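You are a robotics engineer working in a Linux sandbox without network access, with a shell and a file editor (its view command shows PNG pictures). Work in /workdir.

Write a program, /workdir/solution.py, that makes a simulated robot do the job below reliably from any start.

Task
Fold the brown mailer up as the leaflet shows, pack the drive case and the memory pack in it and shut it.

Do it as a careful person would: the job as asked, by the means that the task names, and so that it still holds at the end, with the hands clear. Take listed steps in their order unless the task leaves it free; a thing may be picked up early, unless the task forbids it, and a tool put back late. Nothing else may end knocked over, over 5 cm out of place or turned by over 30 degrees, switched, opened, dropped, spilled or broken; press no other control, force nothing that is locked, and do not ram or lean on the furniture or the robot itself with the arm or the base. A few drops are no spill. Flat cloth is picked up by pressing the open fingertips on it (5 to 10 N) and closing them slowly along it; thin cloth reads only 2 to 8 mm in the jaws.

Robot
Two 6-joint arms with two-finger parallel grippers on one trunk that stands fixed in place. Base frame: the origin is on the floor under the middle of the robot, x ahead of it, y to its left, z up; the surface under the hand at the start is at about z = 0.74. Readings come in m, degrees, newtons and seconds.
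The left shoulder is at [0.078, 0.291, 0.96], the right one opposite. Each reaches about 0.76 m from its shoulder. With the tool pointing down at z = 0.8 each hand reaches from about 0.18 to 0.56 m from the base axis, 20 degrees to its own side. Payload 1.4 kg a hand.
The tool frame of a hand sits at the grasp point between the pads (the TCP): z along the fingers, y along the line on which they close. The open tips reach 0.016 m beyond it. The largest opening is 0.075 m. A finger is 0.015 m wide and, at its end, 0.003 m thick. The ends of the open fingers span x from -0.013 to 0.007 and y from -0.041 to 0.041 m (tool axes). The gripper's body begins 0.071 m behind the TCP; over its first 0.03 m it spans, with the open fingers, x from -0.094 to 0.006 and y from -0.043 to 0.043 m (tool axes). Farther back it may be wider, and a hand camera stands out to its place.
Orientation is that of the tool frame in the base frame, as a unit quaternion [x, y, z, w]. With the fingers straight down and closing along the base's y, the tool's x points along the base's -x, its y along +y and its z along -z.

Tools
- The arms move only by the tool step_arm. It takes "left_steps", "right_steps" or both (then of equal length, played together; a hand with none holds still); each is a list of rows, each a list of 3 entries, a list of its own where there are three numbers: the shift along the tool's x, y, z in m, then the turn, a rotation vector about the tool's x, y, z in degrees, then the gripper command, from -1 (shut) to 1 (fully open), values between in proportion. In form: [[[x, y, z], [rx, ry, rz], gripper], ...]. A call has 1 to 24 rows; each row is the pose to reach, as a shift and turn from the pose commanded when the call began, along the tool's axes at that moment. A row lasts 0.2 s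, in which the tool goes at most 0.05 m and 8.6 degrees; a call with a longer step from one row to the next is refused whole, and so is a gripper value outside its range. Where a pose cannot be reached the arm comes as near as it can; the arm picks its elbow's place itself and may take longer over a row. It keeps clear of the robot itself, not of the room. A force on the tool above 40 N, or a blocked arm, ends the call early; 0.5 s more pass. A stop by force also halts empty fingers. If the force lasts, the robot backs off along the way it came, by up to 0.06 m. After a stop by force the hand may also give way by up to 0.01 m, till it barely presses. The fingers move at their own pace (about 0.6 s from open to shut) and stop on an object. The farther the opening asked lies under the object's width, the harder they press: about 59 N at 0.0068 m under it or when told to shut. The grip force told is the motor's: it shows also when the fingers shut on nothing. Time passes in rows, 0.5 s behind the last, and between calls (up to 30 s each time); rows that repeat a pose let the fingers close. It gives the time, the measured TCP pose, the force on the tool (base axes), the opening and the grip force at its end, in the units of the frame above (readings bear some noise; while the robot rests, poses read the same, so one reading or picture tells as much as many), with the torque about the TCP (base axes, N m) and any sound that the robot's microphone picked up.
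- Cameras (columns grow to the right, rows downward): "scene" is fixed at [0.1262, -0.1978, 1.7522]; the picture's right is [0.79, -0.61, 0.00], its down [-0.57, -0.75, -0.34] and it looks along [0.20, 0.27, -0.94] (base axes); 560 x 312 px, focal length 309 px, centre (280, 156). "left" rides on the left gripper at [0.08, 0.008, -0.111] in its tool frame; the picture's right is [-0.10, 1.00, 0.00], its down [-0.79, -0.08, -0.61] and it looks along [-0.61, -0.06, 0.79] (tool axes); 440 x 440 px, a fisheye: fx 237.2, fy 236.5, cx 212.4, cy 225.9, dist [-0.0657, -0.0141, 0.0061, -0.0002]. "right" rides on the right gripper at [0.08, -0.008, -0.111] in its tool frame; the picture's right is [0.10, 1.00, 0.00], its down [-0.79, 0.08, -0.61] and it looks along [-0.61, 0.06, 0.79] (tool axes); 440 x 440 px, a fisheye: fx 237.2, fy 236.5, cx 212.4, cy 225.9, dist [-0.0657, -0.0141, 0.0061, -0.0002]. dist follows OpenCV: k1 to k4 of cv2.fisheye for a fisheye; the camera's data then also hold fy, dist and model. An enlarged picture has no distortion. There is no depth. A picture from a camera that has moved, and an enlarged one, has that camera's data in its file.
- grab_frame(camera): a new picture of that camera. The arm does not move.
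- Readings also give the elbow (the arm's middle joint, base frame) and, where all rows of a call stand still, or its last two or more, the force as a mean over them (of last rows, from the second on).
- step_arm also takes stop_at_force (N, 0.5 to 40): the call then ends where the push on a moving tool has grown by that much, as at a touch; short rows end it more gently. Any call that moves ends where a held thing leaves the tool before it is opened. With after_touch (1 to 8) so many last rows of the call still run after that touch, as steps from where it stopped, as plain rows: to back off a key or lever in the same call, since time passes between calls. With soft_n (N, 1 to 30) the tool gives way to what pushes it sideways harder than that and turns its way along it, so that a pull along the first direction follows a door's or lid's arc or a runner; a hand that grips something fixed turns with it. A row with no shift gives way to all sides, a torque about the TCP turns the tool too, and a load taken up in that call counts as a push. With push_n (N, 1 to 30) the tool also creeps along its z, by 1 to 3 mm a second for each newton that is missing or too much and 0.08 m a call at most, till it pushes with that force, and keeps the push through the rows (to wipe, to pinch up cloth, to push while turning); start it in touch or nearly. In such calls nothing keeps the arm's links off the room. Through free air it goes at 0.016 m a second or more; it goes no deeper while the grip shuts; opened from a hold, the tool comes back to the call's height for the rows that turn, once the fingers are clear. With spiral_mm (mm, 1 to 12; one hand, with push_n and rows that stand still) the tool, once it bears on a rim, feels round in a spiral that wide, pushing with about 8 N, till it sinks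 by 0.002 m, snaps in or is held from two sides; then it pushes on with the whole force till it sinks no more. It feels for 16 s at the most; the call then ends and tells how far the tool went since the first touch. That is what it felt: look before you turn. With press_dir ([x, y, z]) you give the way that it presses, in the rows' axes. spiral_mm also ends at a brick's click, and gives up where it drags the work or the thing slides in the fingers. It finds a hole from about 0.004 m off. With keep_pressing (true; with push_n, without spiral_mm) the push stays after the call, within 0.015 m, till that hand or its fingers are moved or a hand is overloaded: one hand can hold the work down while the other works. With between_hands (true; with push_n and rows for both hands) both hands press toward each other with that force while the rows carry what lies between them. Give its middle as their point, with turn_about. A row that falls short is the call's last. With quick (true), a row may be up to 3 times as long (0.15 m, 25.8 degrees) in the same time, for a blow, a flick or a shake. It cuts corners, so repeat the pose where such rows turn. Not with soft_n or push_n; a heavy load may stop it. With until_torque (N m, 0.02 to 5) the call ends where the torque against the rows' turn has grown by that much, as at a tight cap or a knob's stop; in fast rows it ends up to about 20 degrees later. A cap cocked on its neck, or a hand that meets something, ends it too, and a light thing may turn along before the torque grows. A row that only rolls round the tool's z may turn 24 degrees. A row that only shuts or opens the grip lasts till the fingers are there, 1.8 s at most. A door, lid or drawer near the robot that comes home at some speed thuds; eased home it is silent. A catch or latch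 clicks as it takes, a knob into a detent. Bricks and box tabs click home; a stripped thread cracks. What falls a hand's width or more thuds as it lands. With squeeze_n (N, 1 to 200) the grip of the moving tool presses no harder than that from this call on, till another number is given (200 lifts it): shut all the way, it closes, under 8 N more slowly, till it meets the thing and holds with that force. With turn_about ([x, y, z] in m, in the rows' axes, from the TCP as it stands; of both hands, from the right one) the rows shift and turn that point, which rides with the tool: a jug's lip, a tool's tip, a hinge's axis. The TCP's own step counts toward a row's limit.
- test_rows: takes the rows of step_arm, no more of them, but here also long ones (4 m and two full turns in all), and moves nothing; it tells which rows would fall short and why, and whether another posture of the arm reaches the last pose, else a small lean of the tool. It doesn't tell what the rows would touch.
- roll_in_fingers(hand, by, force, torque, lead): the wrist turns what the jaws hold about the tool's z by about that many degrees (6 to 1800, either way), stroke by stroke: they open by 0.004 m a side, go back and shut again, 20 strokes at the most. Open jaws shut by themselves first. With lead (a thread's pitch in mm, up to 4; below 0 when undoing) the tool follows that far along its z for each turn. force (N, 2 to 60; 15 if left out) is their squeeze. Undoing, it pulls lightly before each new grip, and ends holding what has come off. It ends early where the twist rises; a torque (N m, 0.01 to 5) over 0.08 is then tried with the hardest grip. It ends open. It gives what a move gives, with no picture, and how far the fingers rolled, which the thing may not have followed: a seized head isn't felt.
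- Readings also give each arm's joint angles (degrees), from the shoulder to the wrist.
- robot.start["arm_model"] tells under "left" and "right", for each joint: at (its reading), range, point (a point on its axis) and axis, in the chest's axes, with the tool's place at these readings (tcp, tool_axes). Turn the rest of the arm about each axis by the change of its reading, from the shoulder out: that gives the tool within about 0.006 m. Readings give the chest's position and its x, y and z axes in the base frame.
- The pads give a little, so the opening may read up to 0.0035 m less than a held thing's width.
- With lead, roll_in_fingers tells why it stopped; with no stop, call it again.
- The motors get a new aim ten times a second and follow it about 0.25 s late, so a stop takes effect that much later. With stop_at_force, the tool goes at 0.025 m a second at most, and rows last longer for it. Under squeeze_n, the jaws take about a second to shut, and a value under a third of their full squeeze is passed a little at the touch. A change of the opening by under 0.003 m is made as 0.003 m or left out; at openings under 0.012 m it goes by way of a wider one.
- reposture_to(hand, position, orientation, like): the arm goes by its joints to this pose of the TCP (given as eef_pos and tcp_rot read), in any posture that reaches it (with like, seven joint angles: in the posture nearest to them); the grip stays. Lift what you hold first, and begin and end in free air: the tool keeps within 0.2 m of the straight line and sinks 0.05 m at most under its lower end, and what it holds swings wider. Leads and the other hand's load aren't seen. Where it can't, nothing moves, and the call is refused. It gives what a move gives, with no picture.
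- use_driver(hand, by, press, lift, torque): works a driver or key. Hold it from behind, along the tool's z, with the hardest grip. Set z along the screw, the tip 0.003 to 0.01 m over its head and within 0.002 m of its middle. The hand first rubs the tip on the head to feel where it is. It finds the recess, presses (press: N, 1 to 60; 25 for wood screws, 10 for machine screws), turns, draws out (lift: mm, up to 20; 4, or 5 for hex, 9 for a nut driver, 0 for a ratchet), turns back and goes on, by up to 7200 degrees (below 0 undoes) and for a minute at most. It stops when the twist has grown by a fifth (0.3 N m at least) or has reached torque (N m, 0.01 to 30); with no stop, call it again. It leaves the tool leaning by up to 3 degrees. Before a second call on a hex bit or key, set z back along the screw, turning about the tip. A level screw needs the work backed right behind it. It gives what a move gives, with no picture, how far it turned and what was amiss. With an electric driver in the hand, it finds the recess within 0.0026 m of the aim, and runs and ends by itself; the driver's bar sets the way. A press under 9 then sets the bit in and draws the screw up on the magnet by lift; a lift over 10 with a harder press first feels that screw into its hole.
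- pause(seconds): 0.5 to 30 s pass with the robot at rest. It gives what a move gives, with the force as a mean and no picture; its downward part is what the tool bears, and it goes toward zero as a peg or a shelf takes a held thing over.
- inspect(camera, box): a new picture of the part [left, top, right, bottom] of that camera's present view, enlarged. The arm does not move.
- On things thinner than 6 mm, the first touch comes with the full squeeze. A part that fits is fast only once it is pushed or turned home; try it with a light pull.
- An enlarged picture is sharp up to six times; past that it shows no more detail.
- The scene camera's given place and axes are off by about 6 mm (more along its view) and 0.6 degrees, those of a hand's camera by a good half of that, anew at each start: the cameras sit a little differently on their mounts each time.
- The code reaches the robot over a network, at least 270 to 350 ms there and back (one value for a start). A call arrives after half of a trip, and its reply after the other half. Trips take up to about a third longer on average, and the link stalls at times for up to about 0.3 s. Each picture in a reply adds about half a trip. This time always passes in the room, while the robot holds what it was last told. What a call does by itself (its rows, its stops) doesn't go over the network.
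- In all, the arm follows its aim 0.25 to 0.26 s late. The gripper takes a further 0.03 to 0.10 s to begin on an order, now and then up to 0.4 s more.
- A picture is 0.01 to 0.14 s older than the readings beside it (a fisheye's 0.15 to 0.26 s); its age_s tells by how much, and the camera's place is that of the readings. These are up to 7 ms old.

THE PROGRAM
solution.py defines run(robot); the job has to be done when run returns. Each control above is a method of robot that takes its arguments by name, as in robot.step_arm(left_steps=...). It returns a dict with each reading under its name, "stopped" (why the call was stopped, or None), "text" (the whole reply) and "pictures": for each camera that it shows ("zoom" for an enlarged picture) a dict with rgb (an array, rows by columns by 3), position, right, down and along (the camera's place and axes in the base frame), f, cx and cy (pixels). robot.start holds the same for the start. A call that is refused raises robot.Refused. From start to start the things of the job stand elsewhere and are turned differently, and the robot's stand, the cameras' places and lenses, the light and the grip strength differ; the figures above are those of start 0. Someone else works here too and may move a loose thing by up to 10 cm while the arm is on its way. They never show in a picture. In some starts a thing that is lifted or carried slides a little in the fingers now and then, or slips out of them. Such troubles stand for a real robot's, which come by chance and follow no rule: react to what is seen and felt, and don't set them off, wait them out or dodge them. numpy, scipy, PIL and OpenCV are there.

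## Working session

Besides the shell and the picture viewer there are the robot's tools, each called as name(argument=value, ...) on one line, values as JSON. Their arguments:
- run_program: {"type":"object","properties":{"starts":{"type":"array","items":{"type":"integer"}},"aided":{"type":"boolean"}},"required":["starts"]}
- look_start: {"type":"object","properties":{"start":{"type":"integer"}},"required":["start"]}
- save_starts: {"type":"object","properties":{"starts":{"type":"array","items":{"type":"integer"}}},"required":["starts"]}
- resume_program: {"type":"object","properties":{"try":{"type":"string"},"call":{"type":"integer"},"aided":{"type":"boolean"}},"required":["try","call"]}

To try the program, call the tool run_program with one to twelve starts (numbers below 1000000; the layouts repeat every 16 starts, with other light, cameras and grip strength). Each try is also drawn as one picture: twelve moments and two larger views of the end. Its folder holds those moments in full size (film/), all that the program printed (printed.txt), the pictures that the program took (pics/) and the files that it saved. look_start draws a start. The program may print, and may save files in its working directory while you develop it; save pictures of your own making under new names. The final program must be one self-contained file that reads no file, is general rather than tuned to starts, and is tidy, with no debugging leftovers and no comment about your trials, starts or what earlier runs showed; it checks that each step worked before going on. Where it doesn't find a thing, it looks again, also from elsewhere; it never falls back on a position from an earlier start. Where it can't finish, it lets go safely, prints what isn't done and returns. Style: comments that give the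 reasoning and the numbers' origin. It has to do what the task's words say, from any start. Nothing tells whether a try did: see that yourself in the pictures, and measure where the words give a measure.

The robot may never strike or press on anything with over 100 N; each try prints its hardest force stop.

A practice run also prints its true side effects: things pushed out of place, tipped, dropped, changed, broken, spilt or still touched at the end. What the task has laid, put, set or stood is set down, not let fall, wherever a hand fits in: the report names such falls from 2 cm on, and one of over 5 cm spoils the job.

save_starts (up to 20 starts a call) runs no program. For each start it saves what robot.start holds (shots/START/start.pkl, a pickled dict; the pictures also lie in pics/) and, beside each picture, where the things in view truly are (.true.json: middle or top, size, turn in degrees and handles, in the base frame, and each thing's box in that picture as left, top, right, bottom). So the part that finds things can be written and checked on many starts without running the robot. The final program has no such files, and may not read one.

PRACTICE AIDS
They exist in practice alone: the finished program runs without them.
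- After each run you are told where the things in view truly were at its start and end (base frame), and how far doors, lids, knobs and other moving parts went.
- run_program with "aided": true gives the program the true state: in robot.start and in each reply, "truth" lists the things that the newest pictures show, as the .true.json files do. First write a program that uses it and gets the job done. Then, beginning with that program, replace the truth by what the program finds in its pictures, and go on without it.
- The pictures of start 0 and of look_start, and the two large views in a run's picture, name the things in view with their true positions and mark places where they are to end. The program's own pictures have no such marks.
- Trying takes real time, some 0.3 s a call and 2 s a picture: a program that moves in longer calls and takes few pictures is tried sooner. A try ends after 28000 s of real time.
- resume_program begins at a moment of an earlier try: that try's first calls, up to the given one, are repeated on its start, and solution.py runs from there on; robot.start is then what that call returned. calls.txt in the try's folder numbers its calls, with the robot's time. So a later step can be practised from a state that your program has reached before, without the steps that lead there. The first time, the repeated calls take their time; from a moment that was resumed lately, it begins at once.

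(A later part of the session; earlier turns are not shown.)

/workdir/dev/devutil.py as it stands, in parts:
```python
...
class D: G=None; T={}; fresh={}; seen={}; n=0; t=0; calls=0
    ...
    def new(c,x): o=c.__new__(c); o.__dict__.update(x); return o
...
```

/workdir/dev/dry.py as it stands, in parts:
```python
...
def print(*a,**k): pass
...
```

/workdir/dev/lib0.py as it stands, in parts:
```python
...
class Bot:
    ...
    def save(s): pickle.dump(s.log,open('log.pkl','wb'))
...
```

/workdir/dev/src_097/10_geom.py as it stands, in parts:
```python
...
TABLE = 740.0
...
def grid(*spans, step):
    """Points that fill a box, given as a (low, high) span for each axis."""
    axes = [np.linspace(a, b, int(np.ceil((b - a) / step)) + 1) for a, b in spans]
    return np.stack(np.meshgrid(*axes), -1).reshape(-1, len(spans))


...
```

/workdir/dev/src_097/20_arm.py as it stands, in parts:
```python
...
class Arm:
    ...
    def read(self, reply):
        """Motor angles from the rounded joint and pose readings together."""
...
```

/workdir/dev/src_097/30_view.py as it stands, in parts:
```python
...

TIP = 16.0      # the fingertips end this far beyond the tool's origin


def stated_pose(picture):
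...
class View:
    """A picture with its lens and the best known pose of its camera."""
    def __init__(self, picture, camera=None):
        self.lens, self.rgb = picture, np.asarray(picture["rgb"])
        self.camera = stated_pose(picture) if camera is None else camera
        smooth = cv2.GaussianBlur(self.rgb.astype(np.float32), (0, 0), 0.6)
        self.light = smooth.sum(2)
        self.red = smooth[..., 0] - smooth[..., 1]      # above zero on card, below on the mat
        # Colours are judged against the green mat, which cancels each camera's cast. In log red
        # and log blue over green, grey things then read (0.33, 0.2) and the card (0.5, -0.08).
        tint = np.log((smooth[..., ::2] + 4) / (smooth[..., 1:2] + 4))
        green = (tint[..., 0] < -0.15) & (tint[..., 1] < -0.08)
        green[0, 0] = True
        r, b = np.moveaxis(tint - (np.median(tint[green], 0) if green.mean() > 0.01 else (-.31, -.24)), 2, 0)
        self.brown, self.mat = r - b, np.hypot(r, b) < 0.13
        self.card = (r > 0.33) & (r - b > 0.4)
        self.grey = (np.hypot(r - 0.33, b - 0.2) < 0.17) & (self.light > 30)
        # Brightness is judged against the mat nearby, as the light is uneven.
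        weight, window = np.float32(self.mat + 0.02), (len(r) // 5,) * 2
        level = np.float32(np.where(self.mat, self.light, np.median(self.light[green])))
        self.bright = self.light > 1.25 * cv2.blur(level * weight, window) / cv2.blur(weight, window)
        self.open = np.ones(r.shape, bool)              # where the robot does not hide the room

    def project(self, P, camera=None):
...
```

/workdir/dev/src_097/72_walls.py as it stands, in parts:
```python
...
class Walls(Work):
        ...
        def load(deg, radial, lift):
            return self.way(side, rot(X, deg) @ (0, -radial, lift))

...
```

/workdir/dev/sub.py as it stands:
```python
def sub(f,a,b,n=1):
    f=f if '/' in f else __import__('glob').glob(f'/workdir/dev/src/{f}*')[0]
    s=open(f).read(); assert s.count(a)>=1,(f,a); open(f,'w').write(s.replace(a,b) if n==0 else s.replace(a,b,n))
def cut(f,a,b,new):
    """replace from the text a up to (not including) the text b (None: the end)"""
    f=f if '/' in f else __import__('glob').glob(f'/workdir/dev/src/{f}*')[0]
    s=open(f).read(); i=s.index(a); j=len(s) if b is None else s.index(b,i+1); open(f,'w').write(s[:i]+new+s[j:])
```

```bash
cd /workdir && python3 -c "
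from PIL import Image
a=Image.open('runs/097_start129/pics/002_scene.png').convert('RGB')
ims=[Image.open(f'runs/097_start129/pics/{n}_left.png').convert('RGB') for n in ('004','007','009')]
W=Image.new('RGB',(1320,440+624))
W.paste(a.resize((1120,624)),(0,0))
for i,m in enumerate(ims): W.paste(m,(440*i,624))
W.save('/tmp/v.png')
"; cat dev/src/44_survey.py; cat dev/off.py
```

```text
# ------------------------------------------------------------------ finding things on the table

class Plan:
    """A top view of a part of the table, `cell` mm to the pixel; rows go with x, columns with y."""

    def __init__(self, middle=(520, 0), half=(440, 680), cell=4.0):
        self.cell, self.corner = cell, np.subtract(middle, half)
        self.shape = tuple(int(2 * h / cell) + 1 for h in half)
        self.xy = self.corner + cell * np.moveaxis(np.indices(self.shape), 0, 2)

    def lay(self, view, image, height=0.0):
        """What `image` of that view shows at this height over the table; zero where it is hidden."""
        P = np.c_[self.xy.reshape(-1, 2), np.full(self.shape, TABLE + height).ravel()]
        return view.sample(np.float32(image) * view.open, view.project(P)).reshape(self.shape)

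    def cover(self, outlines, frame=np.eye(4)):
        """The cells inside polygons that are given in `frame`."""
        mask = np.zeros(self.shape, np.uint8)
        for outline in outlines:
            xy = apply(frame, np.c_[outline, np.zeros(len(outline))])[:, :2]
            cv2.fillPoly(mask, [np.int32(np.round((xy - self.corner)[:, ::-1] / self.cell * 16))], 1, shift=4)
        return mask > 0

    def distance(self, mask):
        """How far each cell is from the mask."""
        return cv2.distanceTransform(np.uint8(~mask), cv2.DIST_L2, 5) * self.cell

    def match(self, evidence, outlines, turns, allowed=True):
        """Where a shape best covers evidence of +1 and is ringed by -1; the score is 1 at best."""
        radius = max(np.hypot(*np.transpose(o)).max() for o in outlines) + 20
        stencil = Plan((0, 0), [np.ceil(radius / self.cell) * self.cell] * 2, self.cell)
        scores = []
        for turn in turns:
            inside = stencil.cover(outlines, on_table(0, 0, turn))
            ring = ~inside & (stencil.distance(inside) < 14)
            template = np.float32(inside / inside.sum() - ring / ring.sum()) / 2
            scores.append(cv2.filter2D(evidence, -1, template, borderType=cv2.BORDER_CONSTANT) * allowed)
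        scores = np.array(scores)
        k, i, j = np.nonzero(scores >= scores.max() - 0.015)    # the peak is flat: take its middle
        places = np.c_[self.xy[i, j], np.asarray(turns)[k]]
        best = places[scores[k, i, j].argmax()]
        off = places - best
        off[:, 2] = wrap(off[:, 2], 180)
        return best + off[np.abs(off).max(1) < 15].mean(0), scores.max()


BLANK = [panel[3] for panel in PANELS.values()]


def rectangle(x0, x1, y0, y1):
    return [(x0, y0), (x1, y0), (x1, y1), (x0, y1)]


def find_blank(view):
    """The flat blank's rough place, and the match's score."""
    plan = Plan()
    return plan.match(plan.lay(view, 1.0 * view.card - view.mat), BLANK, range(-180, 180, 4))


class Table:
    """Where the mat ends, and where the leaflet stands on it."""

    def __init__(self, views, blank):
        self.plan = plan = Plan()
        votes = sum(plan.lay(view, view.mat) for view in views)
        green = cv2.morphologyEx(np.uint8(votes > 0.7), cv2.MORPH_OPEN, np.ones((5, 5)))
        hull = cv2.convexHull(np.float32(plan.xy[largest_blob(green | plan.cover(BLANK, blank))]))
        self.top = plan.cover([hull[:, 0]])
        self.inside = plan.distance(~self.top)
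        # The leaflet is the largest patch of the top in which no camera sees the mat or the blank.
        covered = self.top & (green == 0) & (plan.distance(plan.cover(BLANK, blank)) > 8)
        leaflet = largest_blob(cv2.morphologyEx(np.uint8(covered), cv2.MORPH_OPEN, np.ones((7, 7))))
        self.leaflet = plan.distance(leaflet)
        columns = np.nonzero(leaflet.any(0))[0][::3]
        foot = plan.xy[leaflet.argmax(0)[columns], columns]
        # Its sheet rises 255 mm while it leans back by 155.
        self.points = np.concatenate([np.c_[foot + (155 * f, 0), np.full(len(foot), TABLE + 255 * f)]
                                      for f in np.linspace(0, 1, 22)])

    def behind(self, view):
        """Where the view has the mat for its background."""
        rim = max(cv2.findContours(np.uint8(self.inside > 6), cv2.RETR_EXTERNAL, cv2.CHAIN_APPROX_NONE)[0], key=len)
        xy, mask = self.plan.xy[rim[:, 0, 1], rim[:, 0, 0]], np.zeros(view.open.shape, np.uint8)
        cv2.fillPoly(mask, [np.int32(view.project(np.c_[xy, np.full(len(xy), TABLE)]).clip(-9e3, 9e3))], 1)
        cv2.fillConvexPoly(mask, cv2.convexHull(np.int32(view.project(self.points).clip(-9e3, 9e3))), 0)
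        return mask > 0

    def at(self, image, P):
        """Values of one of the plan's images under the points P."""
        cells = (np.atleast_2d(P)[:, :2] - self.plan.corner) / self.plan.cell
        return map_coordinates(image, cells.T, order=1)


def largest_blob(mask):
    _, labels, stats, _ = cv2.connectedComponentsWithStats(np.uint8(mask))
    return labels == 1 + np.argmax(np.r_[stats[1:, cv2.CC_STAT_AREA], 0])


class Item:
    """A thing to pack: its size, and its place as x, y and the direction of its long side."""

    def __init__(self, name, size, white, squeeze, turn, lean, roll):
        self.name, self.size, self.white, self.place = name, np.array(size, float), white, None
        self.in_hand = self.packed = None   # its points in the hand that carries it; its place in the mailer
        self.squeeze = squeeze              # N: ample for its weight, and light enough for a carton
        self.turn = turn                    # of its long side in the mailer
        self.lean, self.roll = lean, roll   # of the fingers along and across it, so that the hand fits in
        self.outline = rectangle(*np.outer(size[:2], (-0.5, 0.5)).ravel())

    def points(self):
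        a, b, c = self.size
        return apply(on_table(*self.place), grid((-a / 2, a / 2), (-b / 2, b / 2), (0, c), step=16))

    def evidence(self, view):
        """For each pixel, 1 if it can show the item and -1 if it shows mat or card."""
        ground = view.card | view.mat & ~view.bright
        return np.float32(np.where(ground, -1, view.bright == self.white) * (view.light > 30) * view.open)

    def contrast(self, view, image, frame):
        """How well the rim of the item's top, about the origin of `frame`, lies on edges of the picture."""
        P, way = (np.c_[a, np.zeros(len(a))] for a in along_edges([self.outline + self.outline[:1]], 2))
        way = way @ frame[:3, :3].T
        uv, n = view.across(apply(frame, P), way, cross(way, Z))
        jump = sum(np.abs(view.sample(layer, uv + n) - view.sample(layer, uv - n)) for layer in image)
        return (jump / (jump + 0.15) * view.sample(np.float32(view.open), uv)).sum()

    def find(self, view, plan, allowed=True, level=0.0, turns=None):
        """The item's place in the plan and the match's score, which is 0.7 to 0.9 where it shows well."""
        turns = np.arange(-90, 90, 1.5 * plan.cell) if turns is None else turns
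        place, score = plan.match(plan.lay(view, self.evidence(view), level + 0.8 * self.size[2]),
                                  [self.outline], turns, allowed)
        # The item's sides are lost in its shadow; only the rim of its top is sharp.
        image = np.log(view.light + 20), view.brown
        for step in (1, 0.5):
            for axis in rot(Z, place[2]).T[[1, 2, 0]]:
                place = max((place + k * step * axis for k in range(-5, 6)),
                            key=lambda x: self.contrast(view, image, shifted(on_table(*x), (level + self.size[2]) * Z)))
        return place, score


# offline access to the sources
import glob,pickle
exec(''.join(open(f).read() for f in sorted(glob.glob('/workdir/dev/src/[1-8]*.py')))+open('/workdir/dev/devutil.py').read())
import os,functools
from builtins import print
def offline(path,cls=Work): return restore(None,base64.b64encode(open(path,'rb').read()),cls)
@functools.cache
def table_of(start): return offline(sorted(glob.glob(f'/workdir/runs/*_start{start}/Walls.pkl'))[-1]).table
```

View /tmp/v.png

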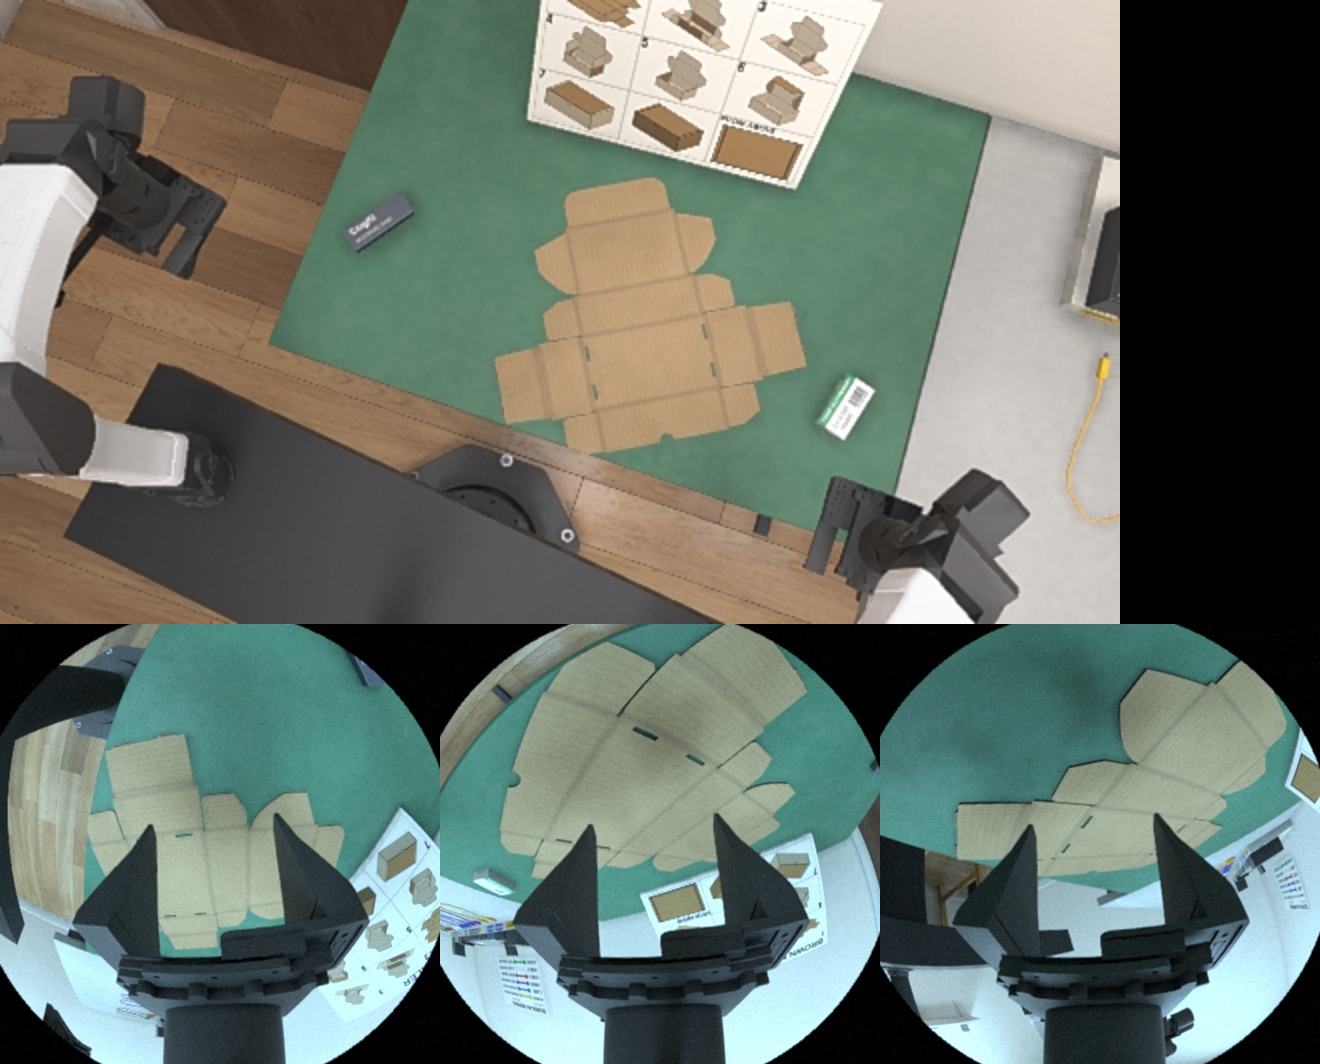

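```bash
cd /workdir && ls shots | tr '\n' ' '; grep -n "\.red\b\|\.brown\b\|\.grey\b\|\.card\b\|\.mat\b\|\.bright\b\|\.light\b\|\.rgb\b" dev/src/*.py | grep -v "^dev/src/30_view" | cut -c1-200
```

```text
0 1 10 11 12 13 14 15 16 17 18 19 2 3 33 4 49 5 6 7 8 9 dev/src/44_survey.py:57:    return plan.match(plan.lay(view, 1.0 * view.card - view.mat), BLANK, range(-180, 180, 4))
dev/src/44_survey.py:65:        votes = sum(plan.lay(view, view.mat) for view in views)
dev/src/44_survey.py:116:        ground = view.card | view.mat & ~view.bright
dev/src/44_survey.py:117:        return np.float32(np.where(ground, -1, view.bright == self.white) * (view.light > 30) * view.open)
dev/src/44_survey.py:133:        image = np.log(view.light + 20), view.brown
dev/src/46_fit.py:21:        self.evidence = [np.float32(view.open * (view.light > 30) * np.where(view.card, table.behind(view), -1))
dev/src/46_fit.py:75:        card, other = (view.sample(np.float32(m & view.open), line) for m in (view.card, ~view.card & (view.light > 90)))
dev/src/46_fit.py:76:        shift, found = strongest_step(view.sample(view.brown, line), (card[:, :-12] > 0.6) & (other[:, 12:] > 0.6),
dev/src/50_rig.py:168:            uv, size = self.scene.project(P), self.scene.light.shape[::-1]
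```

save_starts(starts=[200,201,202,203,204,205,206,207,208,209,210,211,212,213,214,215,216,217,218,219])

```text
shots/200: start.pkl, pics/000_scene.true.json, pics/000_right.true.json, pics/000_left.true.json
shots/201: start.pkl, pics/000_scene.true.json, pics/000_right.true.json, pics/000_left.true.json
shots/202: start.pkl, pics/000_scene.true.json, pics/000_right.true.json, pics/000_left.true.json
shots/203: start.pkl, pics/000_scene.true.json, pics/000_right.true.json, pics/000_left.true.json
shots/204: start.pkl, pics/000_scene.true.json, pics/000_right.true.json, pics/000_left.true.json
shots/205: start.pkl, pics/000_scene.true.json, pics/000_right.true.json, pics/000_left.true.json
shots/206: start.pkl, pics/000_scene.true.json, pics/000_right.true.json, pics/000_left.true.json
shots/207: start.pkl, pics/000_scene.true.json, pics/000_right.true.json, pics/000_left.true.json
shots/208: start.pkl, pics/000_scene.true.json, pics/000_right.true.json, pics/000_left.true.json
shots/209: start.pkl, pics/000_scene.true.json, pics/000_right.true.json, pics/000_left.true.json
shots/210: start.pkl, pics/000_scene.true.json, pics/000_right.true.json, pics/000_left.true.json
shots/211: start.pkl, pics/000_scene.true.json, pics/000_right.true.json, pics/000_left.true.json
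shots/212: start.pkl, pics/000_scene.true.json, pics/000_right.true.json, pics/000_left.true.json
shots/213: start.pkl, pics/000_scene.true.json, pics/000_right.true.json, pics/000_left.true.json
shots/214: start.pkl, pics/000_scene.true.json, pics/000_right.true.json, pics/000_left.true.json
shots/215: start.pkl, pics/000_scene.true.json, pics/000_right.true.json, pics/000_left.true.json
shots/216: start.pkl, pics/000_scene.true.json, pics/000_right.true.json, pics/000_left.true.json
shots/217: start.pkl, pics/000_scene.true.json, pics/000_right.true.json, pics/000_left.true.json
shots/218: start.pkl, pics/000_scene.true.json, pics/000_right.true.json, pics/000_left.true.json
shots/219: start.pkl, pics/000_scene.true.json, pics/000_right.true.json, pics/000_left.true.json
```

save_starts(starts=[220,221,222,223,224,225,226,227,228,229,230,231,232,233,234,235,236,237,238,239])

```text
shots/220: start.pkl, pics/000_scene.true.json, pics/000_right.true.json, pics/000_left.true.json
shots/221: start.pkl, pics/000_scene.true.json, pics/000_right.true.json, pics/000_left.true.json
shots/222: start.pkl, pics/000_scene.true.json, pics/000_right.true.json, pics/000_left.true.json
shots/223: start.pkl, pics/000_scene.true.json, pics/000_right.true.json, pics/000_left.true.json
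shots/224: start.pkl, pics/000_scene.true.json, pics/000_right.true.json, pics/000_left.true.json
shots/225: start.pkl, pics/000_scene.true.json, pics/000_right.true.json, pics/000_left.true.json
shots/226: start.pkl, pics/000_scene.true.json, pics/000_right.true.json, pics/000_left.true.json
shots/227: start.pkl, pics/000_scene.true.json, pics/000_right.true.json, pics/000_left.true.json
shots/228: start.pkl, pics/000_scene.true.json, pics/000_right.true.json, pics/000_left.true.json
shots/229: start.pkl, pics/000_scene.true.json, pics/000_right.true.json, pics/000_left.true.json
shots/230: start.pkl, pics/000_scene.true.json, pics/000_right.true.json, pics/000_left.true.json
shots/231: start.pkl, pics/000_scene.true.json, pics/000_right.true.json, pics/000_left.true.json
shots/232: start.pkl, pics/000_scene.true.json, pics/000_right.true.json, pics/000_left.true.json
shots/233: start.pkl, pics/000_scene.true.json, pics/000_right.true.json, pics/000_left.true.json
shots/234: start.pkl, pics/000_scene.true.json, pics/000_right.true.json, pics/000_left.true.json
shots/235: start.pkl, pics/000_scene.true.json, pics/000_right.true.json, pics/000_left.true.json
shots/236: start.pkl, pics/000_scene.true.json, pics/000_right.true.json, pics/000_left.true.json
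shots/237: start.pkl, pics/000_scene.true.json, pics/000_right.true.json, pics/000_left.true.json
shots/238: start.pkl, pics/000_scene.true.json, pics/000_right.true.json, pics/000_left.true.json
shots/239: start.pkl, pics/000_scene.true.json, pics/000_right.true.json, pics/000_left.true.json
```

save_starts(starts=[240,241,242,243,244,245,246,247,248,249,250,251,252,253,254,255,256,257,258,259])

```text
shots/240: start.pkl, pics/000_scene.true.json, pics/000_right.true.json, pics/000_left.true.json
shots/241: start.pkl, pics/000_scene.true.json, pics/000_right.true.json, pics/000_left.true.json
shots/242: start.pkl, pics/000_scene.true.json, pics/000_right.true.json, pics/000_left.true.json
shots/243: start.pkl, pics/000_scene.true.json, pics/000_right.true.json, pics/000_left.true.json
shots/244: start.pkl, pics/000_scene.true.json, pics/000_right.true.json, pics/000_left.true.json
shots/245: start.pkl, pics/000_scene.true.json, pics/000_right.true.json, pics/000_left.true.json
shots/246: start.pkl, pics/000_scene.true.json, pics/000_right.true.json, pics/000_left.true.json
shots/247: start.pkl, pics/000_scene.true.json, pics/000_right.true.json, pics/000_left.true.json
shots/248: start.pkl, pics/000_scene.true.json, pics/000_right.true.json, pics/000_left.true.json
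shots/249: start.pkl, pics/000_scene.true.json, pics/000_right.true.json, pics/000_left.true.json
shots/250: start.pkl, pics/000_scene.true.json, pics/000_right.true.json, pics/000_left.true.json
shots/251: start.pkl, pics/000_scene.true.json, pics/000_right.true.json, pics/000_left.true.json
shots/252: start.pkl, pics/000_scene.true.json, pics/000_right.true.json, pics/000_left.true.json
shots/253: start.pkl, pics/000_scene.true.json, pics/000_right.true.json, pics/000_left.true.json
shots/254: start.pkl, pics/000_scene.true.json, pics/000_right.true.json, pics/000_left.true.json
shots/255: start.pkl, pics/000_scene.true.json, pics/000_right.true.json, pics/000_left.true.json
shots/256: start.pkl, pics/000_scene.true.json, pics/000_right.true.json, pics/000_left.true.json
shots/257: start.pkl, pics/000_scene.true.json, pics/000_right.true.json, pics/000_left.true.json
shots/258: start.pkl, pics/000_scene.true.json, pics/000_right.true.json, pics/000_left.true.json
shots/259: start.pkl, pics/000_scene.true.json, pics/000_right.true.json, pics/000_left.true.json
```

save_starts(starts=[260,261,262,263,264,265,266,267,268,269,270,271,272,273,274,275,276,277,278,129])

```text
shots/260: start.pkl, pics/000_scene.true.json, pics/000_right.true.json, pics/000_left.true.json
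shots/261: start.pkl, pics/000_scene.true.json, pics/000_right.true.json, pics/000_left.true.json
shots/262: start.pkl, pics/000_scene.true.json, pics/000_right.true.json, pics/000_left.true.json
shots/263: start.pkl, pics/000_scene.true.json, pics/000_right.true.json, pics/000_left.true.json
shots/264: start.pkl, pics/000_scene.true.json, pics/000_right.true.json, pics/000_left.true.json
shots/265: start.pkl, pics/000_scene.true.json, pics/000_right.true.json, pics/000_left.true.json
shots/266: start.pkl, pics/000_scene.true.json, pics/000_right.true.json, pics/000_left.true.json
shots/267: start.pkl, pics/000_scene.true.json, pics/000_right.true.json, pics/000_left.true.json
shots/268: start.pkl, pics/000_scene.true.json, pics/000_right.true.json, pics/000_left.true.json
shots/269: start.pkl, pics/000_scene.true.json, pics/000_right.true.json, pics/000_left.true.json
shots/270: start.pkl, pics/000_scene.true.json, pics/000_right.true.json, pics/000_left.true.json
shots/271: start.pkl, pics/000_scene.true.json, pics/000_right.true.json, pics/000_left.true.json
shots/272: start.pkl, pics/000_scene.true.json, pics/000_right.true.json, pics/000_left.true.json
shots/273: start.pkl, pics/000_scene.true.json, pics/000_right.true.json, pics/000_left.true.json
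shots/274: start.pkl, pics/000_scene.true.json, pics/000_right.true.json, pics/000_left.true.json
shots/275: start.pkl, pics/000_scene.true.json, pics/000_right.true.json, pics/000_left.true.json
shots/276: start.pkl, pics/000_scene.true.json, pics/000_right.true.json, pics/000_left.true.json
shots/277: start.pkl, pics/000_scene.true.json, pics/000_right.true.json, pics/000_left.true.json
shots/278: start.pkl, pics/000_scene.true.json, pics/000_right.true.json, pics/000_left.true.json
shots/129: start.pkl, pics/000_scene.true.json, pics/000_right.true.json, pics/000_left.true.json
```

```bash
cd /workdir && export OMP_NUM_THREADS=1 && cat shots/200/pics/000_scene.true.json | head -c 900; echo; cat > dev/cast.py <<'EOF'
exec(open('dev/off.py').read())
import json
rows=[]
for s in sorted(map(int,os.listdir('shots'))):
    st=pickle.load(open(f'shots/{s}/start.pkl','rb'))
    for cam,p in st['pictures'].items():
        v=View(p)
        sm=cv2.GaussianBlur(v.rgb.astype(np.float32),(0,0),0.6)
        tint=np.log((sm[...,::2]+4)/(sm[...,1:2]+4))
        # table points
        P=grid((330,700),(-350,350),(TABLE,TABLE),step=8)
        uv=v.project(P); h,w=v.light.shape
        ok=(uv[:,0]>1)&(uv[:,0]<w-1)&(uv[:,1]>1)&(uv[:,1]<h-1)
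        u=uv[ok].astype(int); t=tint[u[:,1],u[:,0]]; l=v.light[u[:,1],u[:,0]]
        t=t[l>130]; l=l[l>130]
        if len(t)<50: print(s,cam,'few'); continue
        lo=np.percentile(t[:,0],8)
        m=t[:,0]<lo+0.15
        mat=np.median(t[m],0)
        green=(tint[...,0]<-0.15)&(tint[...,1]<-0.08)
        old=np.median(tint[green],0) if green.mean()>0.01 else (-.31,-.24)
        c=(t[:,0]-mat[0]>0.33)&((t-mat)@[1,-1]>0.35)
        card=np.median(t[c],0)-mat if c.sum()>30 else (np.nan,np.nan)
        rows.append((s,cam,*mat,*(old-mat),*card,np.median(l[m]),green.mean(),*(1.48*np.median(np.abs(t[m]-mat),0))))
pickle.dump(rows,open('/tmp/cast.pkl','wb'))
for cam in ('scene','left','right'):
    A=np.array([r[2:] for r in rows if r[1]==cam],float)
    print(cam,len(A)); 
    for q in (0,5,50,95,100): print(q,np.nanpercentile(A,q,axis=0).round(2))
for r in rows:
    if np.hypot(r[4],r[5])>0.05 or r[0]==129: print(r[:2],np.round(r[2:],2))
EOF
python3 dev/cast.py
```

```text
{"time_s": 0.0, "things": [{"name": "brown mailer", "centre": [0.458, -0.07, 0.741], "size": [0.186, 0.108, 0.003], "yaw": -81.0, "tilt": 0, "foot_top_z": [0.74, 0.743], "box": [279, 169, 345, 211]}, {"name": "drive case", "centre": [0.533, 0.308, 0.748], "size": [0.104, 0.038, 0.016], "yaw": 57.0, "tilt": 0, "foot_top_z": [0.74, 0.756], "box": [169, 134, 204, 166]}, {"name": "brown mailer inside", "top": [0.462, -0.069, 0.743], "size": [0.142, 0.081], "yaw": -81.0}, {"name": "memory pack", "centre": [0.542, -0.396, 0.748], "size": [0.084, 0.044, 0.017], "yaw": 146.0, "tilt": 0, "foot_top_z": [0.74, 0.757], "box": [425, 157, 445, 185]}, {"name": "brown mailer right front ear", "centre": [0.394, -0.195, 0.741], "handles": [[0.401, -0.213, 0.741]], "moves": "turns", "axis": [-0.99, -0.16, 0.0], "pivot":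 [0.388, -0.172, 0.741], "now": -0.0, "shut_open": [90.0, 0.0], "box": [347, 207, 366, 2
scene 102
0 [ -0.4  -0.3  -0.   -0.    0.5  -0.1 245.4   0.    0.    0. ]
5 [ -0.3  -0.3  -0.   -0.    0.5  -0.1 278.    0.1   0.    0. ]
50 [ -0.3  -0.2   0.    0.    0.5  -0.1 333.9   0.2   0.    0. ]
95 [ -0.2  -0.2   0.    0.    0.5  -0.1 396.9   0.3   0.    0. ]
100 [ -0.2  -0.1   0.    0.    0.5  -0.1 425.9   0.3   0.    0. ]
left 102
0 [ -0.6  -0.3  -0.   -0.1   0.4  -0.1 247.    0.    0.    0. ]
5 [ -0.4  -0.3  -0.   -0.    0.5  -0.1 292.2   0.1   0.    0. ]
50 [ -0.3  -0.2   0.    0.    0.5  -0.1 360.7   0.2   0.    0. ]
95 [ -0.2  -0.2   0.    0.    0.5  -0.1 443.4   0.3   0.    0. ]
100 [ -0.2  -0.    0.2   0.    0.5  -0.1 502.6   0.3   0.    0. ]
right 102
0 [ -0.4  -0.3   0.    0.    0.4  -0.1 266.2   0.1   0.    0. ]
5 [ -0.4  -0.3   0.    0.    0.5  -0.1 280.6   0.1   0.    0. ]
50 [ -0.3  -0.2   0.    0.    0.5  -0.1 341.7   0.2   0.    0. ]
95 [ -0.3  -0.2   0.    0.    0.5  -0.  400.8   0.3   0.    0. ]
100 [ -0.2  -0.2   0.    0.    0.5  -0.  447.6   0.3   0.    0. ]
(129, 'scene') [ -0.3  -0.2   0.    0.    0.5  -0.1 330.6   0.2   0.    0. ]
(129, 'right') [ -0.3  -0.2   0.    0.    0.5  -0.1 327.3   0.1   0.    0. ]
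(129, 'left') [ -0.6  -0.    0.2  -0.1   0.5  -0.1 451.4   0.    0.    0. ]
```

```bash
cd /workdir && python3 - <<'EOF'
import pickle,numpy as np
np.set_printoptions(precision=3,suppress=True,linewidth=150)
rows=pickle.load(open('/tmp/cast.pkl','rb'))
for cam in ('scene','left','right'):
    A=np.array([r[2:] for r in rows if r[1]==cam],float)
    print(cam,np.nanstd(A,0))
    for q in (0,1,5,50,95,99,100): print(q,np.nanpercentile(A,q,axis=0))
for r in sorted(rows,key=lambda r:-np.hypot(r[2]+.31,r[3]+.24))[:12]: print(r[:2],np.array(r[2:]))
from PIL import Image
top=sorted(rows,key=lambda r:-np.hypot(r[2]+.31,r[3]+.24))[:8]
W=Image.new('RGB',(1320,660))
for i,r in enumerate(top):
    im=Image.open(f'shots/{r[0]}/pics/000_{r[1]}.png').convert('RGB'); im.thumbnail((330,330)); W.paste(im,(330*(i%4),330*(i//4)))
W.save('/tmp/v.png')
EOF
```

```text
scene [ 0.035  0.033  0.005  0.005  0.009  0.009 35.023  0.045  0.003  0.003]
0 [ -0.398  -0.33   -0.008  -0.01    0.469  -0.096 245.388   0.043   0.017   0.008]
1 [ -0.383  -0.302  -0.007  -0.009   0.472  -0.092 266.34    0.077   0.017   0.008]
5 [ -0.349  -0.281  -0.006  -0.006   0.481  -0.087 278.012   0.108   0.018   0.009]
50 [ -0.295  -0.234   0.003   0.001   0.497  -0.076 333.952   0.172   0.022   0.013]
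95 [ -0.242  -0.179   0.01    0.008   0.513  -0.061 396.89    0.261   0.027   0.018]
99 [ -0.226  -0.156   0.012   0.009   0.514  -0.055 416.648   0.274   0.029   0.022]
100 [ -0.204  -0.148   0.021   0.012   0.52   -0.047 425.935   0.276   0.035   0.023]
left [ 0.05   0.042  0.025  0.008  0.025  0.007 47.721  0.055  0.003  0.003]
0 [ -0.565  -0.331  -0.007  -0.056   0.363  -0.074 246.989   0.017   0.018   0.009]
1 [ -0.534  -0.322  -0.006  -0.006   0.424  -0.074 261.801   0.078   0.019   0.009]
5 [ -0.378  -0.289  -0.001  -0.005   0.452  -0.072 292.199   0.095   0.02    0.01 ]
50 [ -0.306  -0.229   0.008   0.002   0.503  -0.065 360.694   0.187   0.024   0.014]
95 [ -0.249  -0.156   0.021   0.013   0.519  -0.049 443.372   0.269   0.028   0.018]
99 [ -0.229  -0.099   0.023   0.016   0.523  -0.046 480.196   0.285   0.031   0.02 ]
100 [ -0.225  -0.042   0.253   0.02    0.523  -0.046 502.583   0.294   0.031   0.02 ]
right [ 0.031  0.03   0.008  0.005  0.012  0.009 38.161  0.067  0.004  0.003]
0 [ -0.402  -0.32    0.006   0.004   0.433  -0.072 266.221   0.064   0.016   0.007]
1 [ -0.392  -0.299   0.006   0.004   0.488  -0.072 270.355   0.066   0.016   0.008]
5 [ -0.379  -0.283   0.008   0.007   0.499  -0.069 280.55    0.081   0.017   0.008]
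50 [ -0.32   -0.248   0.019   0.014   0.514  -0.059 341.72    0.183   0.024   0.013]
95 [ -0.276  -0.185   0.034   0.021   0.527  -0.043 400.831   0.273   0.029   0.019]
99 [ -0.246  -0.164   0.038   0.023   0.53   -0.04  438.974   0.286   0.031   0.022]
100 [ -0.234  -0.16    0.038   0.024   0.531  -0.04  447.602   0.287   0.031   0.028]
(129, 'left') [ -0.565  -0.042   0.253  -0.056   0.483  -0.069 451.446   0.017   0.028   0.016]
(16, 'left') [ -0.534  -0.136   0.009   0.      0.523  -0.069 320.418   0.231   0.021   0.01 ]
(230, 'left') [ -0.468  -0.099   0.008   0.001   0.518  -0.055 344.053   0.129   0.026   0.011]
(247, 'scene') [ -0.204  -0.33    0.003  -0.002   0.495  -0.077 379.088   0.276   0.02    0.012]
(227, 'scene') [ -0.383  -0.148   0.003   0.001   0.512  -0.065 325.063   0.171   0.024   0.014]
(254, 'left') [ -0.229  -0.317   0.01    0.006   0.507  -0.058 289.779   0.285   0.02    0.016]
(274, 'left') [ -0.371  -0.148   0.008  -0.001   0.508  -0.052 343.67    0.189   0.031   0.016]
(253, 'left') [ -0.374  -0.153   0.008  -0.001   0.505  -0.066 401.267   0.284   0.023   0.014]
(0, 'left') [ -0.386  -0.164   0.003  -0.002   0.517  -0.063 350.784   0.201   0.024   0.013]
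(275, 'left') [ -0.243  -0.322   0.012   0.003   0.499  -0.066 302.382   0.19    0.024   0.02 ]
(202, 'left') [ -0.384  -0.168   0.015   0.005   0.517  -0.07  321.193   0.226   0.024   0.014]
(274, 'right') [ -0.38   -0.164   0.01    0.013   0.505  -0.044 389.978   0.101   0.018   0.011]
```

View /tmp/v.png

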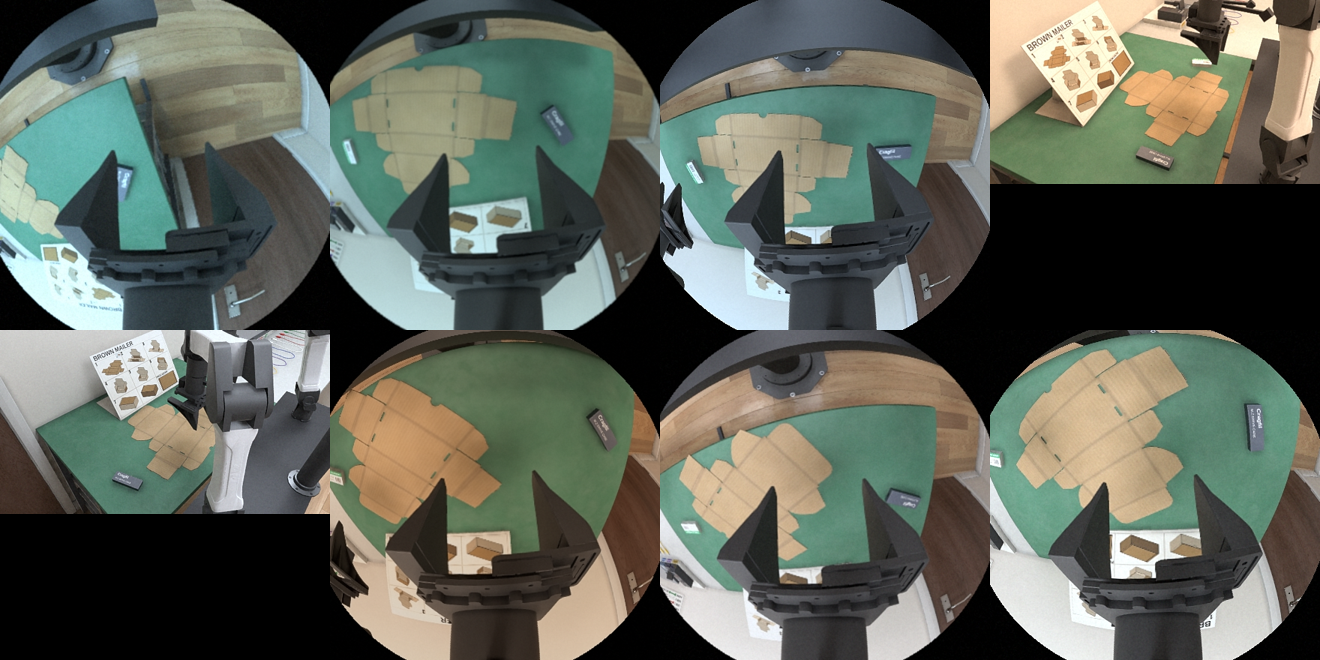

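```bash
cd /workdir && export OMP_NUM_THREADS=1 && python3 - <<'EOF'
import pickle,numpy as np
rows=pickle.load(open('/tmp/cast.pkl','rb'))
S=np.array([r[2]+r[3] for r in rows]); print(np.percentile(S,[0,1,5,50,95,99,100]).round(3))
exec(open('dev/sub.py').read())
sub('30','''        self.red = smooth[..., 0] - smooth[..., 1]      # above zero on card, below on the mat
        # Colours are judged against the green mat, which cancels each camera's cast. In log red
        # and log blue over green, grey things then read (0.33, 0.2) and the card (0.5, -0.08).
        tint = np.log((smooth[..., ::2] + 4) / (smooth[..., 1:2] + 4))
        green = (tint[..., 0] < -0.15) & (tint[..., 1] < -0.08)
        green[0, 0] = True
        r, b = np.moveaxis(tint - (np.median(tint[green], 0) if green.mean() > 0.01 else (-.31, -.24)), 2, 0)
''','''        # Colours are log red and log blue over green. A camera's cast trades one for the other,
        # so their sum tells the green mat (near -0.55) from all else (over -0.3). Judged against
        # the mat, grey things then read (0.33, 0.2) and the card (0.5, -0.08) in any camera.
        tint = np.log((smooth[..., ::2] + 4) / (smooth[..., 1:2] + 4))
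        green = (tint.sum(2) < -0.38) & (self.light > 90)
        green[0, 0] = True
        mat = np.median(tint[green], 0) if green.mean() > 0.01 else MAT_TINT
        r, b = np.moveaxis(tint - mat, 2, 0)
        self.red = smooth[..., 0] * np.exp(MAT_TINT[0] - mat[0]) - smooth[..., 1]   # over zero on card only
''')
sub('30','''TIP = 16.0      # the fingertips end this far beyond the tool's origin
''','''TIP = 16.0                  # the fingertips end this far beyond the tool's origin
MAT_TINT = (-0.31, -0.24)   # the table mat's colour in a camera without a cast
''')
EOF
cat > dev/cast2.py <<'EOF'
exec(open('dev/off.py').read())
import json,sys
from PIL import Image
rows=pickle.load(open('/tmp/cast.pkl','rb'))
E=[]
for r in rows:
    p=pickle.load(open(f'shots/{r[0]}/start.pkl','rb'))['pictures'][r[1]]
    sm=cv2.GaussianBlur(np.asarray(p['rgb']).astype(np.float32),(0,0),0.6)
    tint=np.log((sm[...,::2]+4)/(sm[...,1:2]+4)); g=(tint.sum(2)<-.38)&(sm.sum(2)>90)
    E.append(np.r_[np.median(tint[g],0)-r[2:4],g.mean()])
np.set_printoptions(precision=3)
print(np.percentile(E,[0,50,100],axis=0))
# drift of the tint within a run
for d in ('097_start129','097_start128','097_start136'):
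  for cam in ('left','right','scene'):
    T=[]
    for f in sorted(glob.glob(f'runs/{d}/pics/*_{cam}.png')):
        sm=cv2.GaussianBlur(np.asarray(Image.open(f).convert('RGB')).astype(np.float32),(0,0),0.6)
        tint=np.log((sm[...,::2]+4)/(sm[...,1:2]+4)); g=(tint.sum(2)<-.38)&(sm.sum(2)>90)
        T.append(np.r_[np.median(tint[g],0),g.mean()])
    print(d,cam,len(T),np.min(T,0),np.max(T,0))
EOF
python3 dev/cast2.py; cat runs/097_start136/out.txt | tail -70 | cut -c1-220
```

```text
[-0.67  -0.637 -0.599 -0.544 -0.492 -0.461 -0.448]
[[-0.008 -0.01   0.042]
 [ 0.008  0.005  0.175]
 [ 0.038  0.023  0.299]]
097_start129 left 22 [-0.594 -0.068  0.143] [-0.546 -0.041  0.272]
097_start129 right 1 [-0.3   -0.218  0.1  ] [-0.3   -0.218  0.1  ]
097_start129 scene 4 [-0.318 -0.186  0.229] [-0.317 -0.186  0.234]
097_start128 left 47 [-0.291 -0.293  0.047] [-0.242 -0.268  0.476]
097_start128 right 48 [-0.308 -0.284  0.058] [-0.273 -0.255  0.428]
097_start128 scene 6 [-0.332 -0.245  0.176] [-0.329 -0.242  0.23 ]
097_start136 left 52 [-0.309 -0.269  0.027] [-0.26  -0.241  0.411]
097_start136 right 52 [-0.298 -0.219  0.016] [-0.262 -0.195  0.421]
097_start136 scene 6 [-0.249 -0.256  0.149] [-0.247 -0.255  0.16 ]
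   low [ 5.2 34.6  7.5] [-1.  1.  1.] 
   down [ 6.4 27.8  7.7] [-1.  2.  1.] 
L29 Job.lies_inside+4 [425.4  -2.    1.2] err [ 1.4 -0.  -0. ]  q 0.79 | 
  in box memory pack [   3.5  -50.9 -179.2] 0.751 0
  in box drive case [  8.1  25.  -90.2] 0.751 0
inside [ 6.  23.4 89.5] 0.73 [-1.  -2.  -0.1]
--- fold_flap t=738 call 369
L30 Job.fold_flap+11 [423.5  -2.4   1. ] err [-0.4 -0.3 -0.6] lid:2(+1) q 0.89 | back=90
   dwelt [117.2 -24.  151.1] [-1.  0.  1.] flap=107
   27 [105.9  67.9  96.9] [0. 1. 2.] 
L31 Job.hand_over+4 [427.   -3.5   1.4] err [ 0.6 -2.8 -0. ] lid:3(+2) flap:43(-1) q 0.83 | flap=44
--- fold_wingL t=774 call 383
   bent 150 150 F2.1 [ 41.   34.4 104.5] [-1.  1.  1.] lid=-1 flap=46 wingL=153
   dwelt 29.2 [ 42.   34.4 104.5] [-1.  1.  1.] 
L32 Job.fold_wing+17 [426.1  -2.9   2.1] err [ 1.1 -2.5  0.4] lid:1(+3) flap:45(-1) wingL:90(-0) q 0.82 | wingL=90
--- fold_wingR t=803 call 398
L33 Job.hand_over+4 [425.   -2.4   1.8] err [ 0.2 -1.7 -0.3] lid:1(+3) flap:40(-6) q 0.81 | 
   bent 150 149 F1.9 [ 46.2 -35.3 102.8] [ 2. -1. -1.] wingR=161
   dwelt 28.8 [ 40.5 -34.5 101.8] [-1. -0.  1.] wingR=150
L34 Job.fold_wing+17 [424.8  -1.5   1.7] err [ 1.  -0.1 -0. ] lid:-0(+3) flap:46(-1) wingR:83(-2) q 0.86 | wingR=85
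--- shut t=848 call 420
   [-0.3  1.1 -0.8] [ 24.   23.9 174.2] [-0. -3.  8.] lid=10
   [-0.1  1.5 -0.6] [  5.   23.5 167.1] [ 2. -4.  6.] lid=20
   [0.  0.2 1.5] [ -8.6  24.8 158.2] [ 2. -2.  3.] lid=28 flap=40
   [-0.9  0.5  0.1] [-20.2  24.5 150.9] [ 1. -3.  4.] lid=35 flap=36 topR=94 innerR=86 wingR=88
   [-1.3 -0.2  0. ] [-19.8  25.2 151. ] [ 2. -2.  4.] 
L35 Job.review+2 [424.2  -0.2   1.4] err [ 0.4  0.7 -0.2] lid:23(+5) q 0.83 | lid=18 flap=49 wingR=85
   [ 3.5 -0.7  3. ] [ 10.5  15.8 161.3] [-1.  0.  2.] lid=23 flap=66
   [ 0.8 -0.7 -0.3] [  7.4  15.7 141.4] [-2.  1.  2.] lid=26 flap=92
   [ 1.7 -0.5 -3.2] [  8.3  15.5 129.5] [-3.  1.  3.] lid=28 flap=108
   [-1.2  0.6 -0.8] [ 10.1  14.3 120.5] [-2. -1.  4.] flap=124
   [-7.2  0.6  3.1] [  8.2  14.3 111.8] [ 4. -3.  1.] flap=129
stopped: stopped in row 4 (left hand): the held thing left the tool; the commanded pose is now the measured one
   [-20.5  -1.6  -5.7] [ 11.7  16.1 109.9] [ 5. -3.  1.] lid=18 flap=126
   [-19.9  -1.2 -15.2] [  4.9  15.7 104.9] [6. 1. 5.] lid=25
   [-18.6  -1.1 -19.6] [-0.2 15.7 95.4] [ 3.  5. 10.] lid=34
   on [-1.  15.8 94.5] [ 2.  4. 10.] 
   on [-0.5 15.9 94.3] [ 3.  4. 11.] 
   on [-1.2 16.3 93.6] [ 2.  3. 10.] 
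   on [-1.1 16.3 93.6] [ 2.  4. 11.] wingR=87
   on [-1.2 16.5 92.4] [ 2.  5. 12.] lid=36
   on [-0.9 15.7 92.4] [ 3.  3. 12.] flap=128
   on [-0.7 15.5 92.6] [ 2.  2. 13.] 
L36 Job.shut+16 [419.9   0.8   2.9] err [-1.   0.3  0.1] lid:40(+4) flap:127(-0) q 0.77 | 
Trouble in shutting the lid: the flap did not go in.
  TROUBLE at ['shut'] call 452
L37 Job.shut+3 [407.4   6.3   7.5] err [-1.8 -0.7 -0.1] lid:23 flap:69 q 0.8 | wingR=85
L38 Job.review+2 [407.7   7.9   7.5] err [-1.5  1.  -0.2] lid:23(+4) q 0.8 | lid=19 flap=74
   [ 5.  -0.8  6.1] [  9.2  16.4 158.3] [ 0. -0.  0.] 
   [-1.4 -0.1  0.7] [  9.6  14.9 140.4] [-3.  2.  1.] lid=23 flap=95
   [-0.4  1.5 -1. ] [ 10.2  13.5 127.3] [-3.  1.  2.] lid=26 flap=112
   [-0.1  1.6 -0.7] [  8.8  13.4 120.3] [-2. -1.  3.] lid=28 flap=121
   [-4.3 -1.3  0.8] [  5.5  15.7 114.1] [ 2. -0.  2.] flap=126
   [-11.5  -1.4  -5.9] [  2.7  14.9 110.2] [ 2. -0.  3.] flap=128
   [-18.1  -1.2 -17.5] [  3.1  13.9 107.1] [4. 1. 6.] 
   [-15.5  -0.8 -17.5] [-3.4 13.7 93.3] [1. 3. 9.] lid=41 wingR=89
   on [-3.5 13.4 93.6] [4. 1. 9.] 
   on [-4.7 13.7 92.6] [ 2.  2. 10.] 
stopped: stopped in row 1 (left hand): the held thing left the tool; the commanded pose is now the measured one
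   on [-20.7  14.2  73.4] [ 4.  0. 10.] lid=73 flap=108
L39 Job.shut+16 [416.6   6.    7.8] err [ 0.9 -0.1 -0. ] lid:77(+3) flap:100(-8) q 0.83 | 
   roll -5.2 [-34.2  24.5  72.4] [-0.  0.  2.] lid=78 flap=100
   roll -5.2 [-34.8  24.6  74.6] [-1.  0.  2.] lid=80
   roll -5.2 [-35.9  24.8  75.3] [0. 0. 2.] lid=82 flap=97
   roll -5.2 [-36.9  24.9  75.9] [ 1. -1.  2.] 
   roll -5.2 [-41.1  26.8  76.1] [-1.  1.  2.] 
   bent 92 91 F3.1 [-42.7  25.9  68.9] [-1.  4. 11.] lid=91 flap=88
   dwelt [-41.5  24.5  69.4] [-0.  2. 14.] 
L40 Job.review+2 [414.7   6.9   7.7] err [-0.5  0.  -0.3] lid:90 flap:91 q 0.88 | 
The mailer is folded, packed and shut.
```

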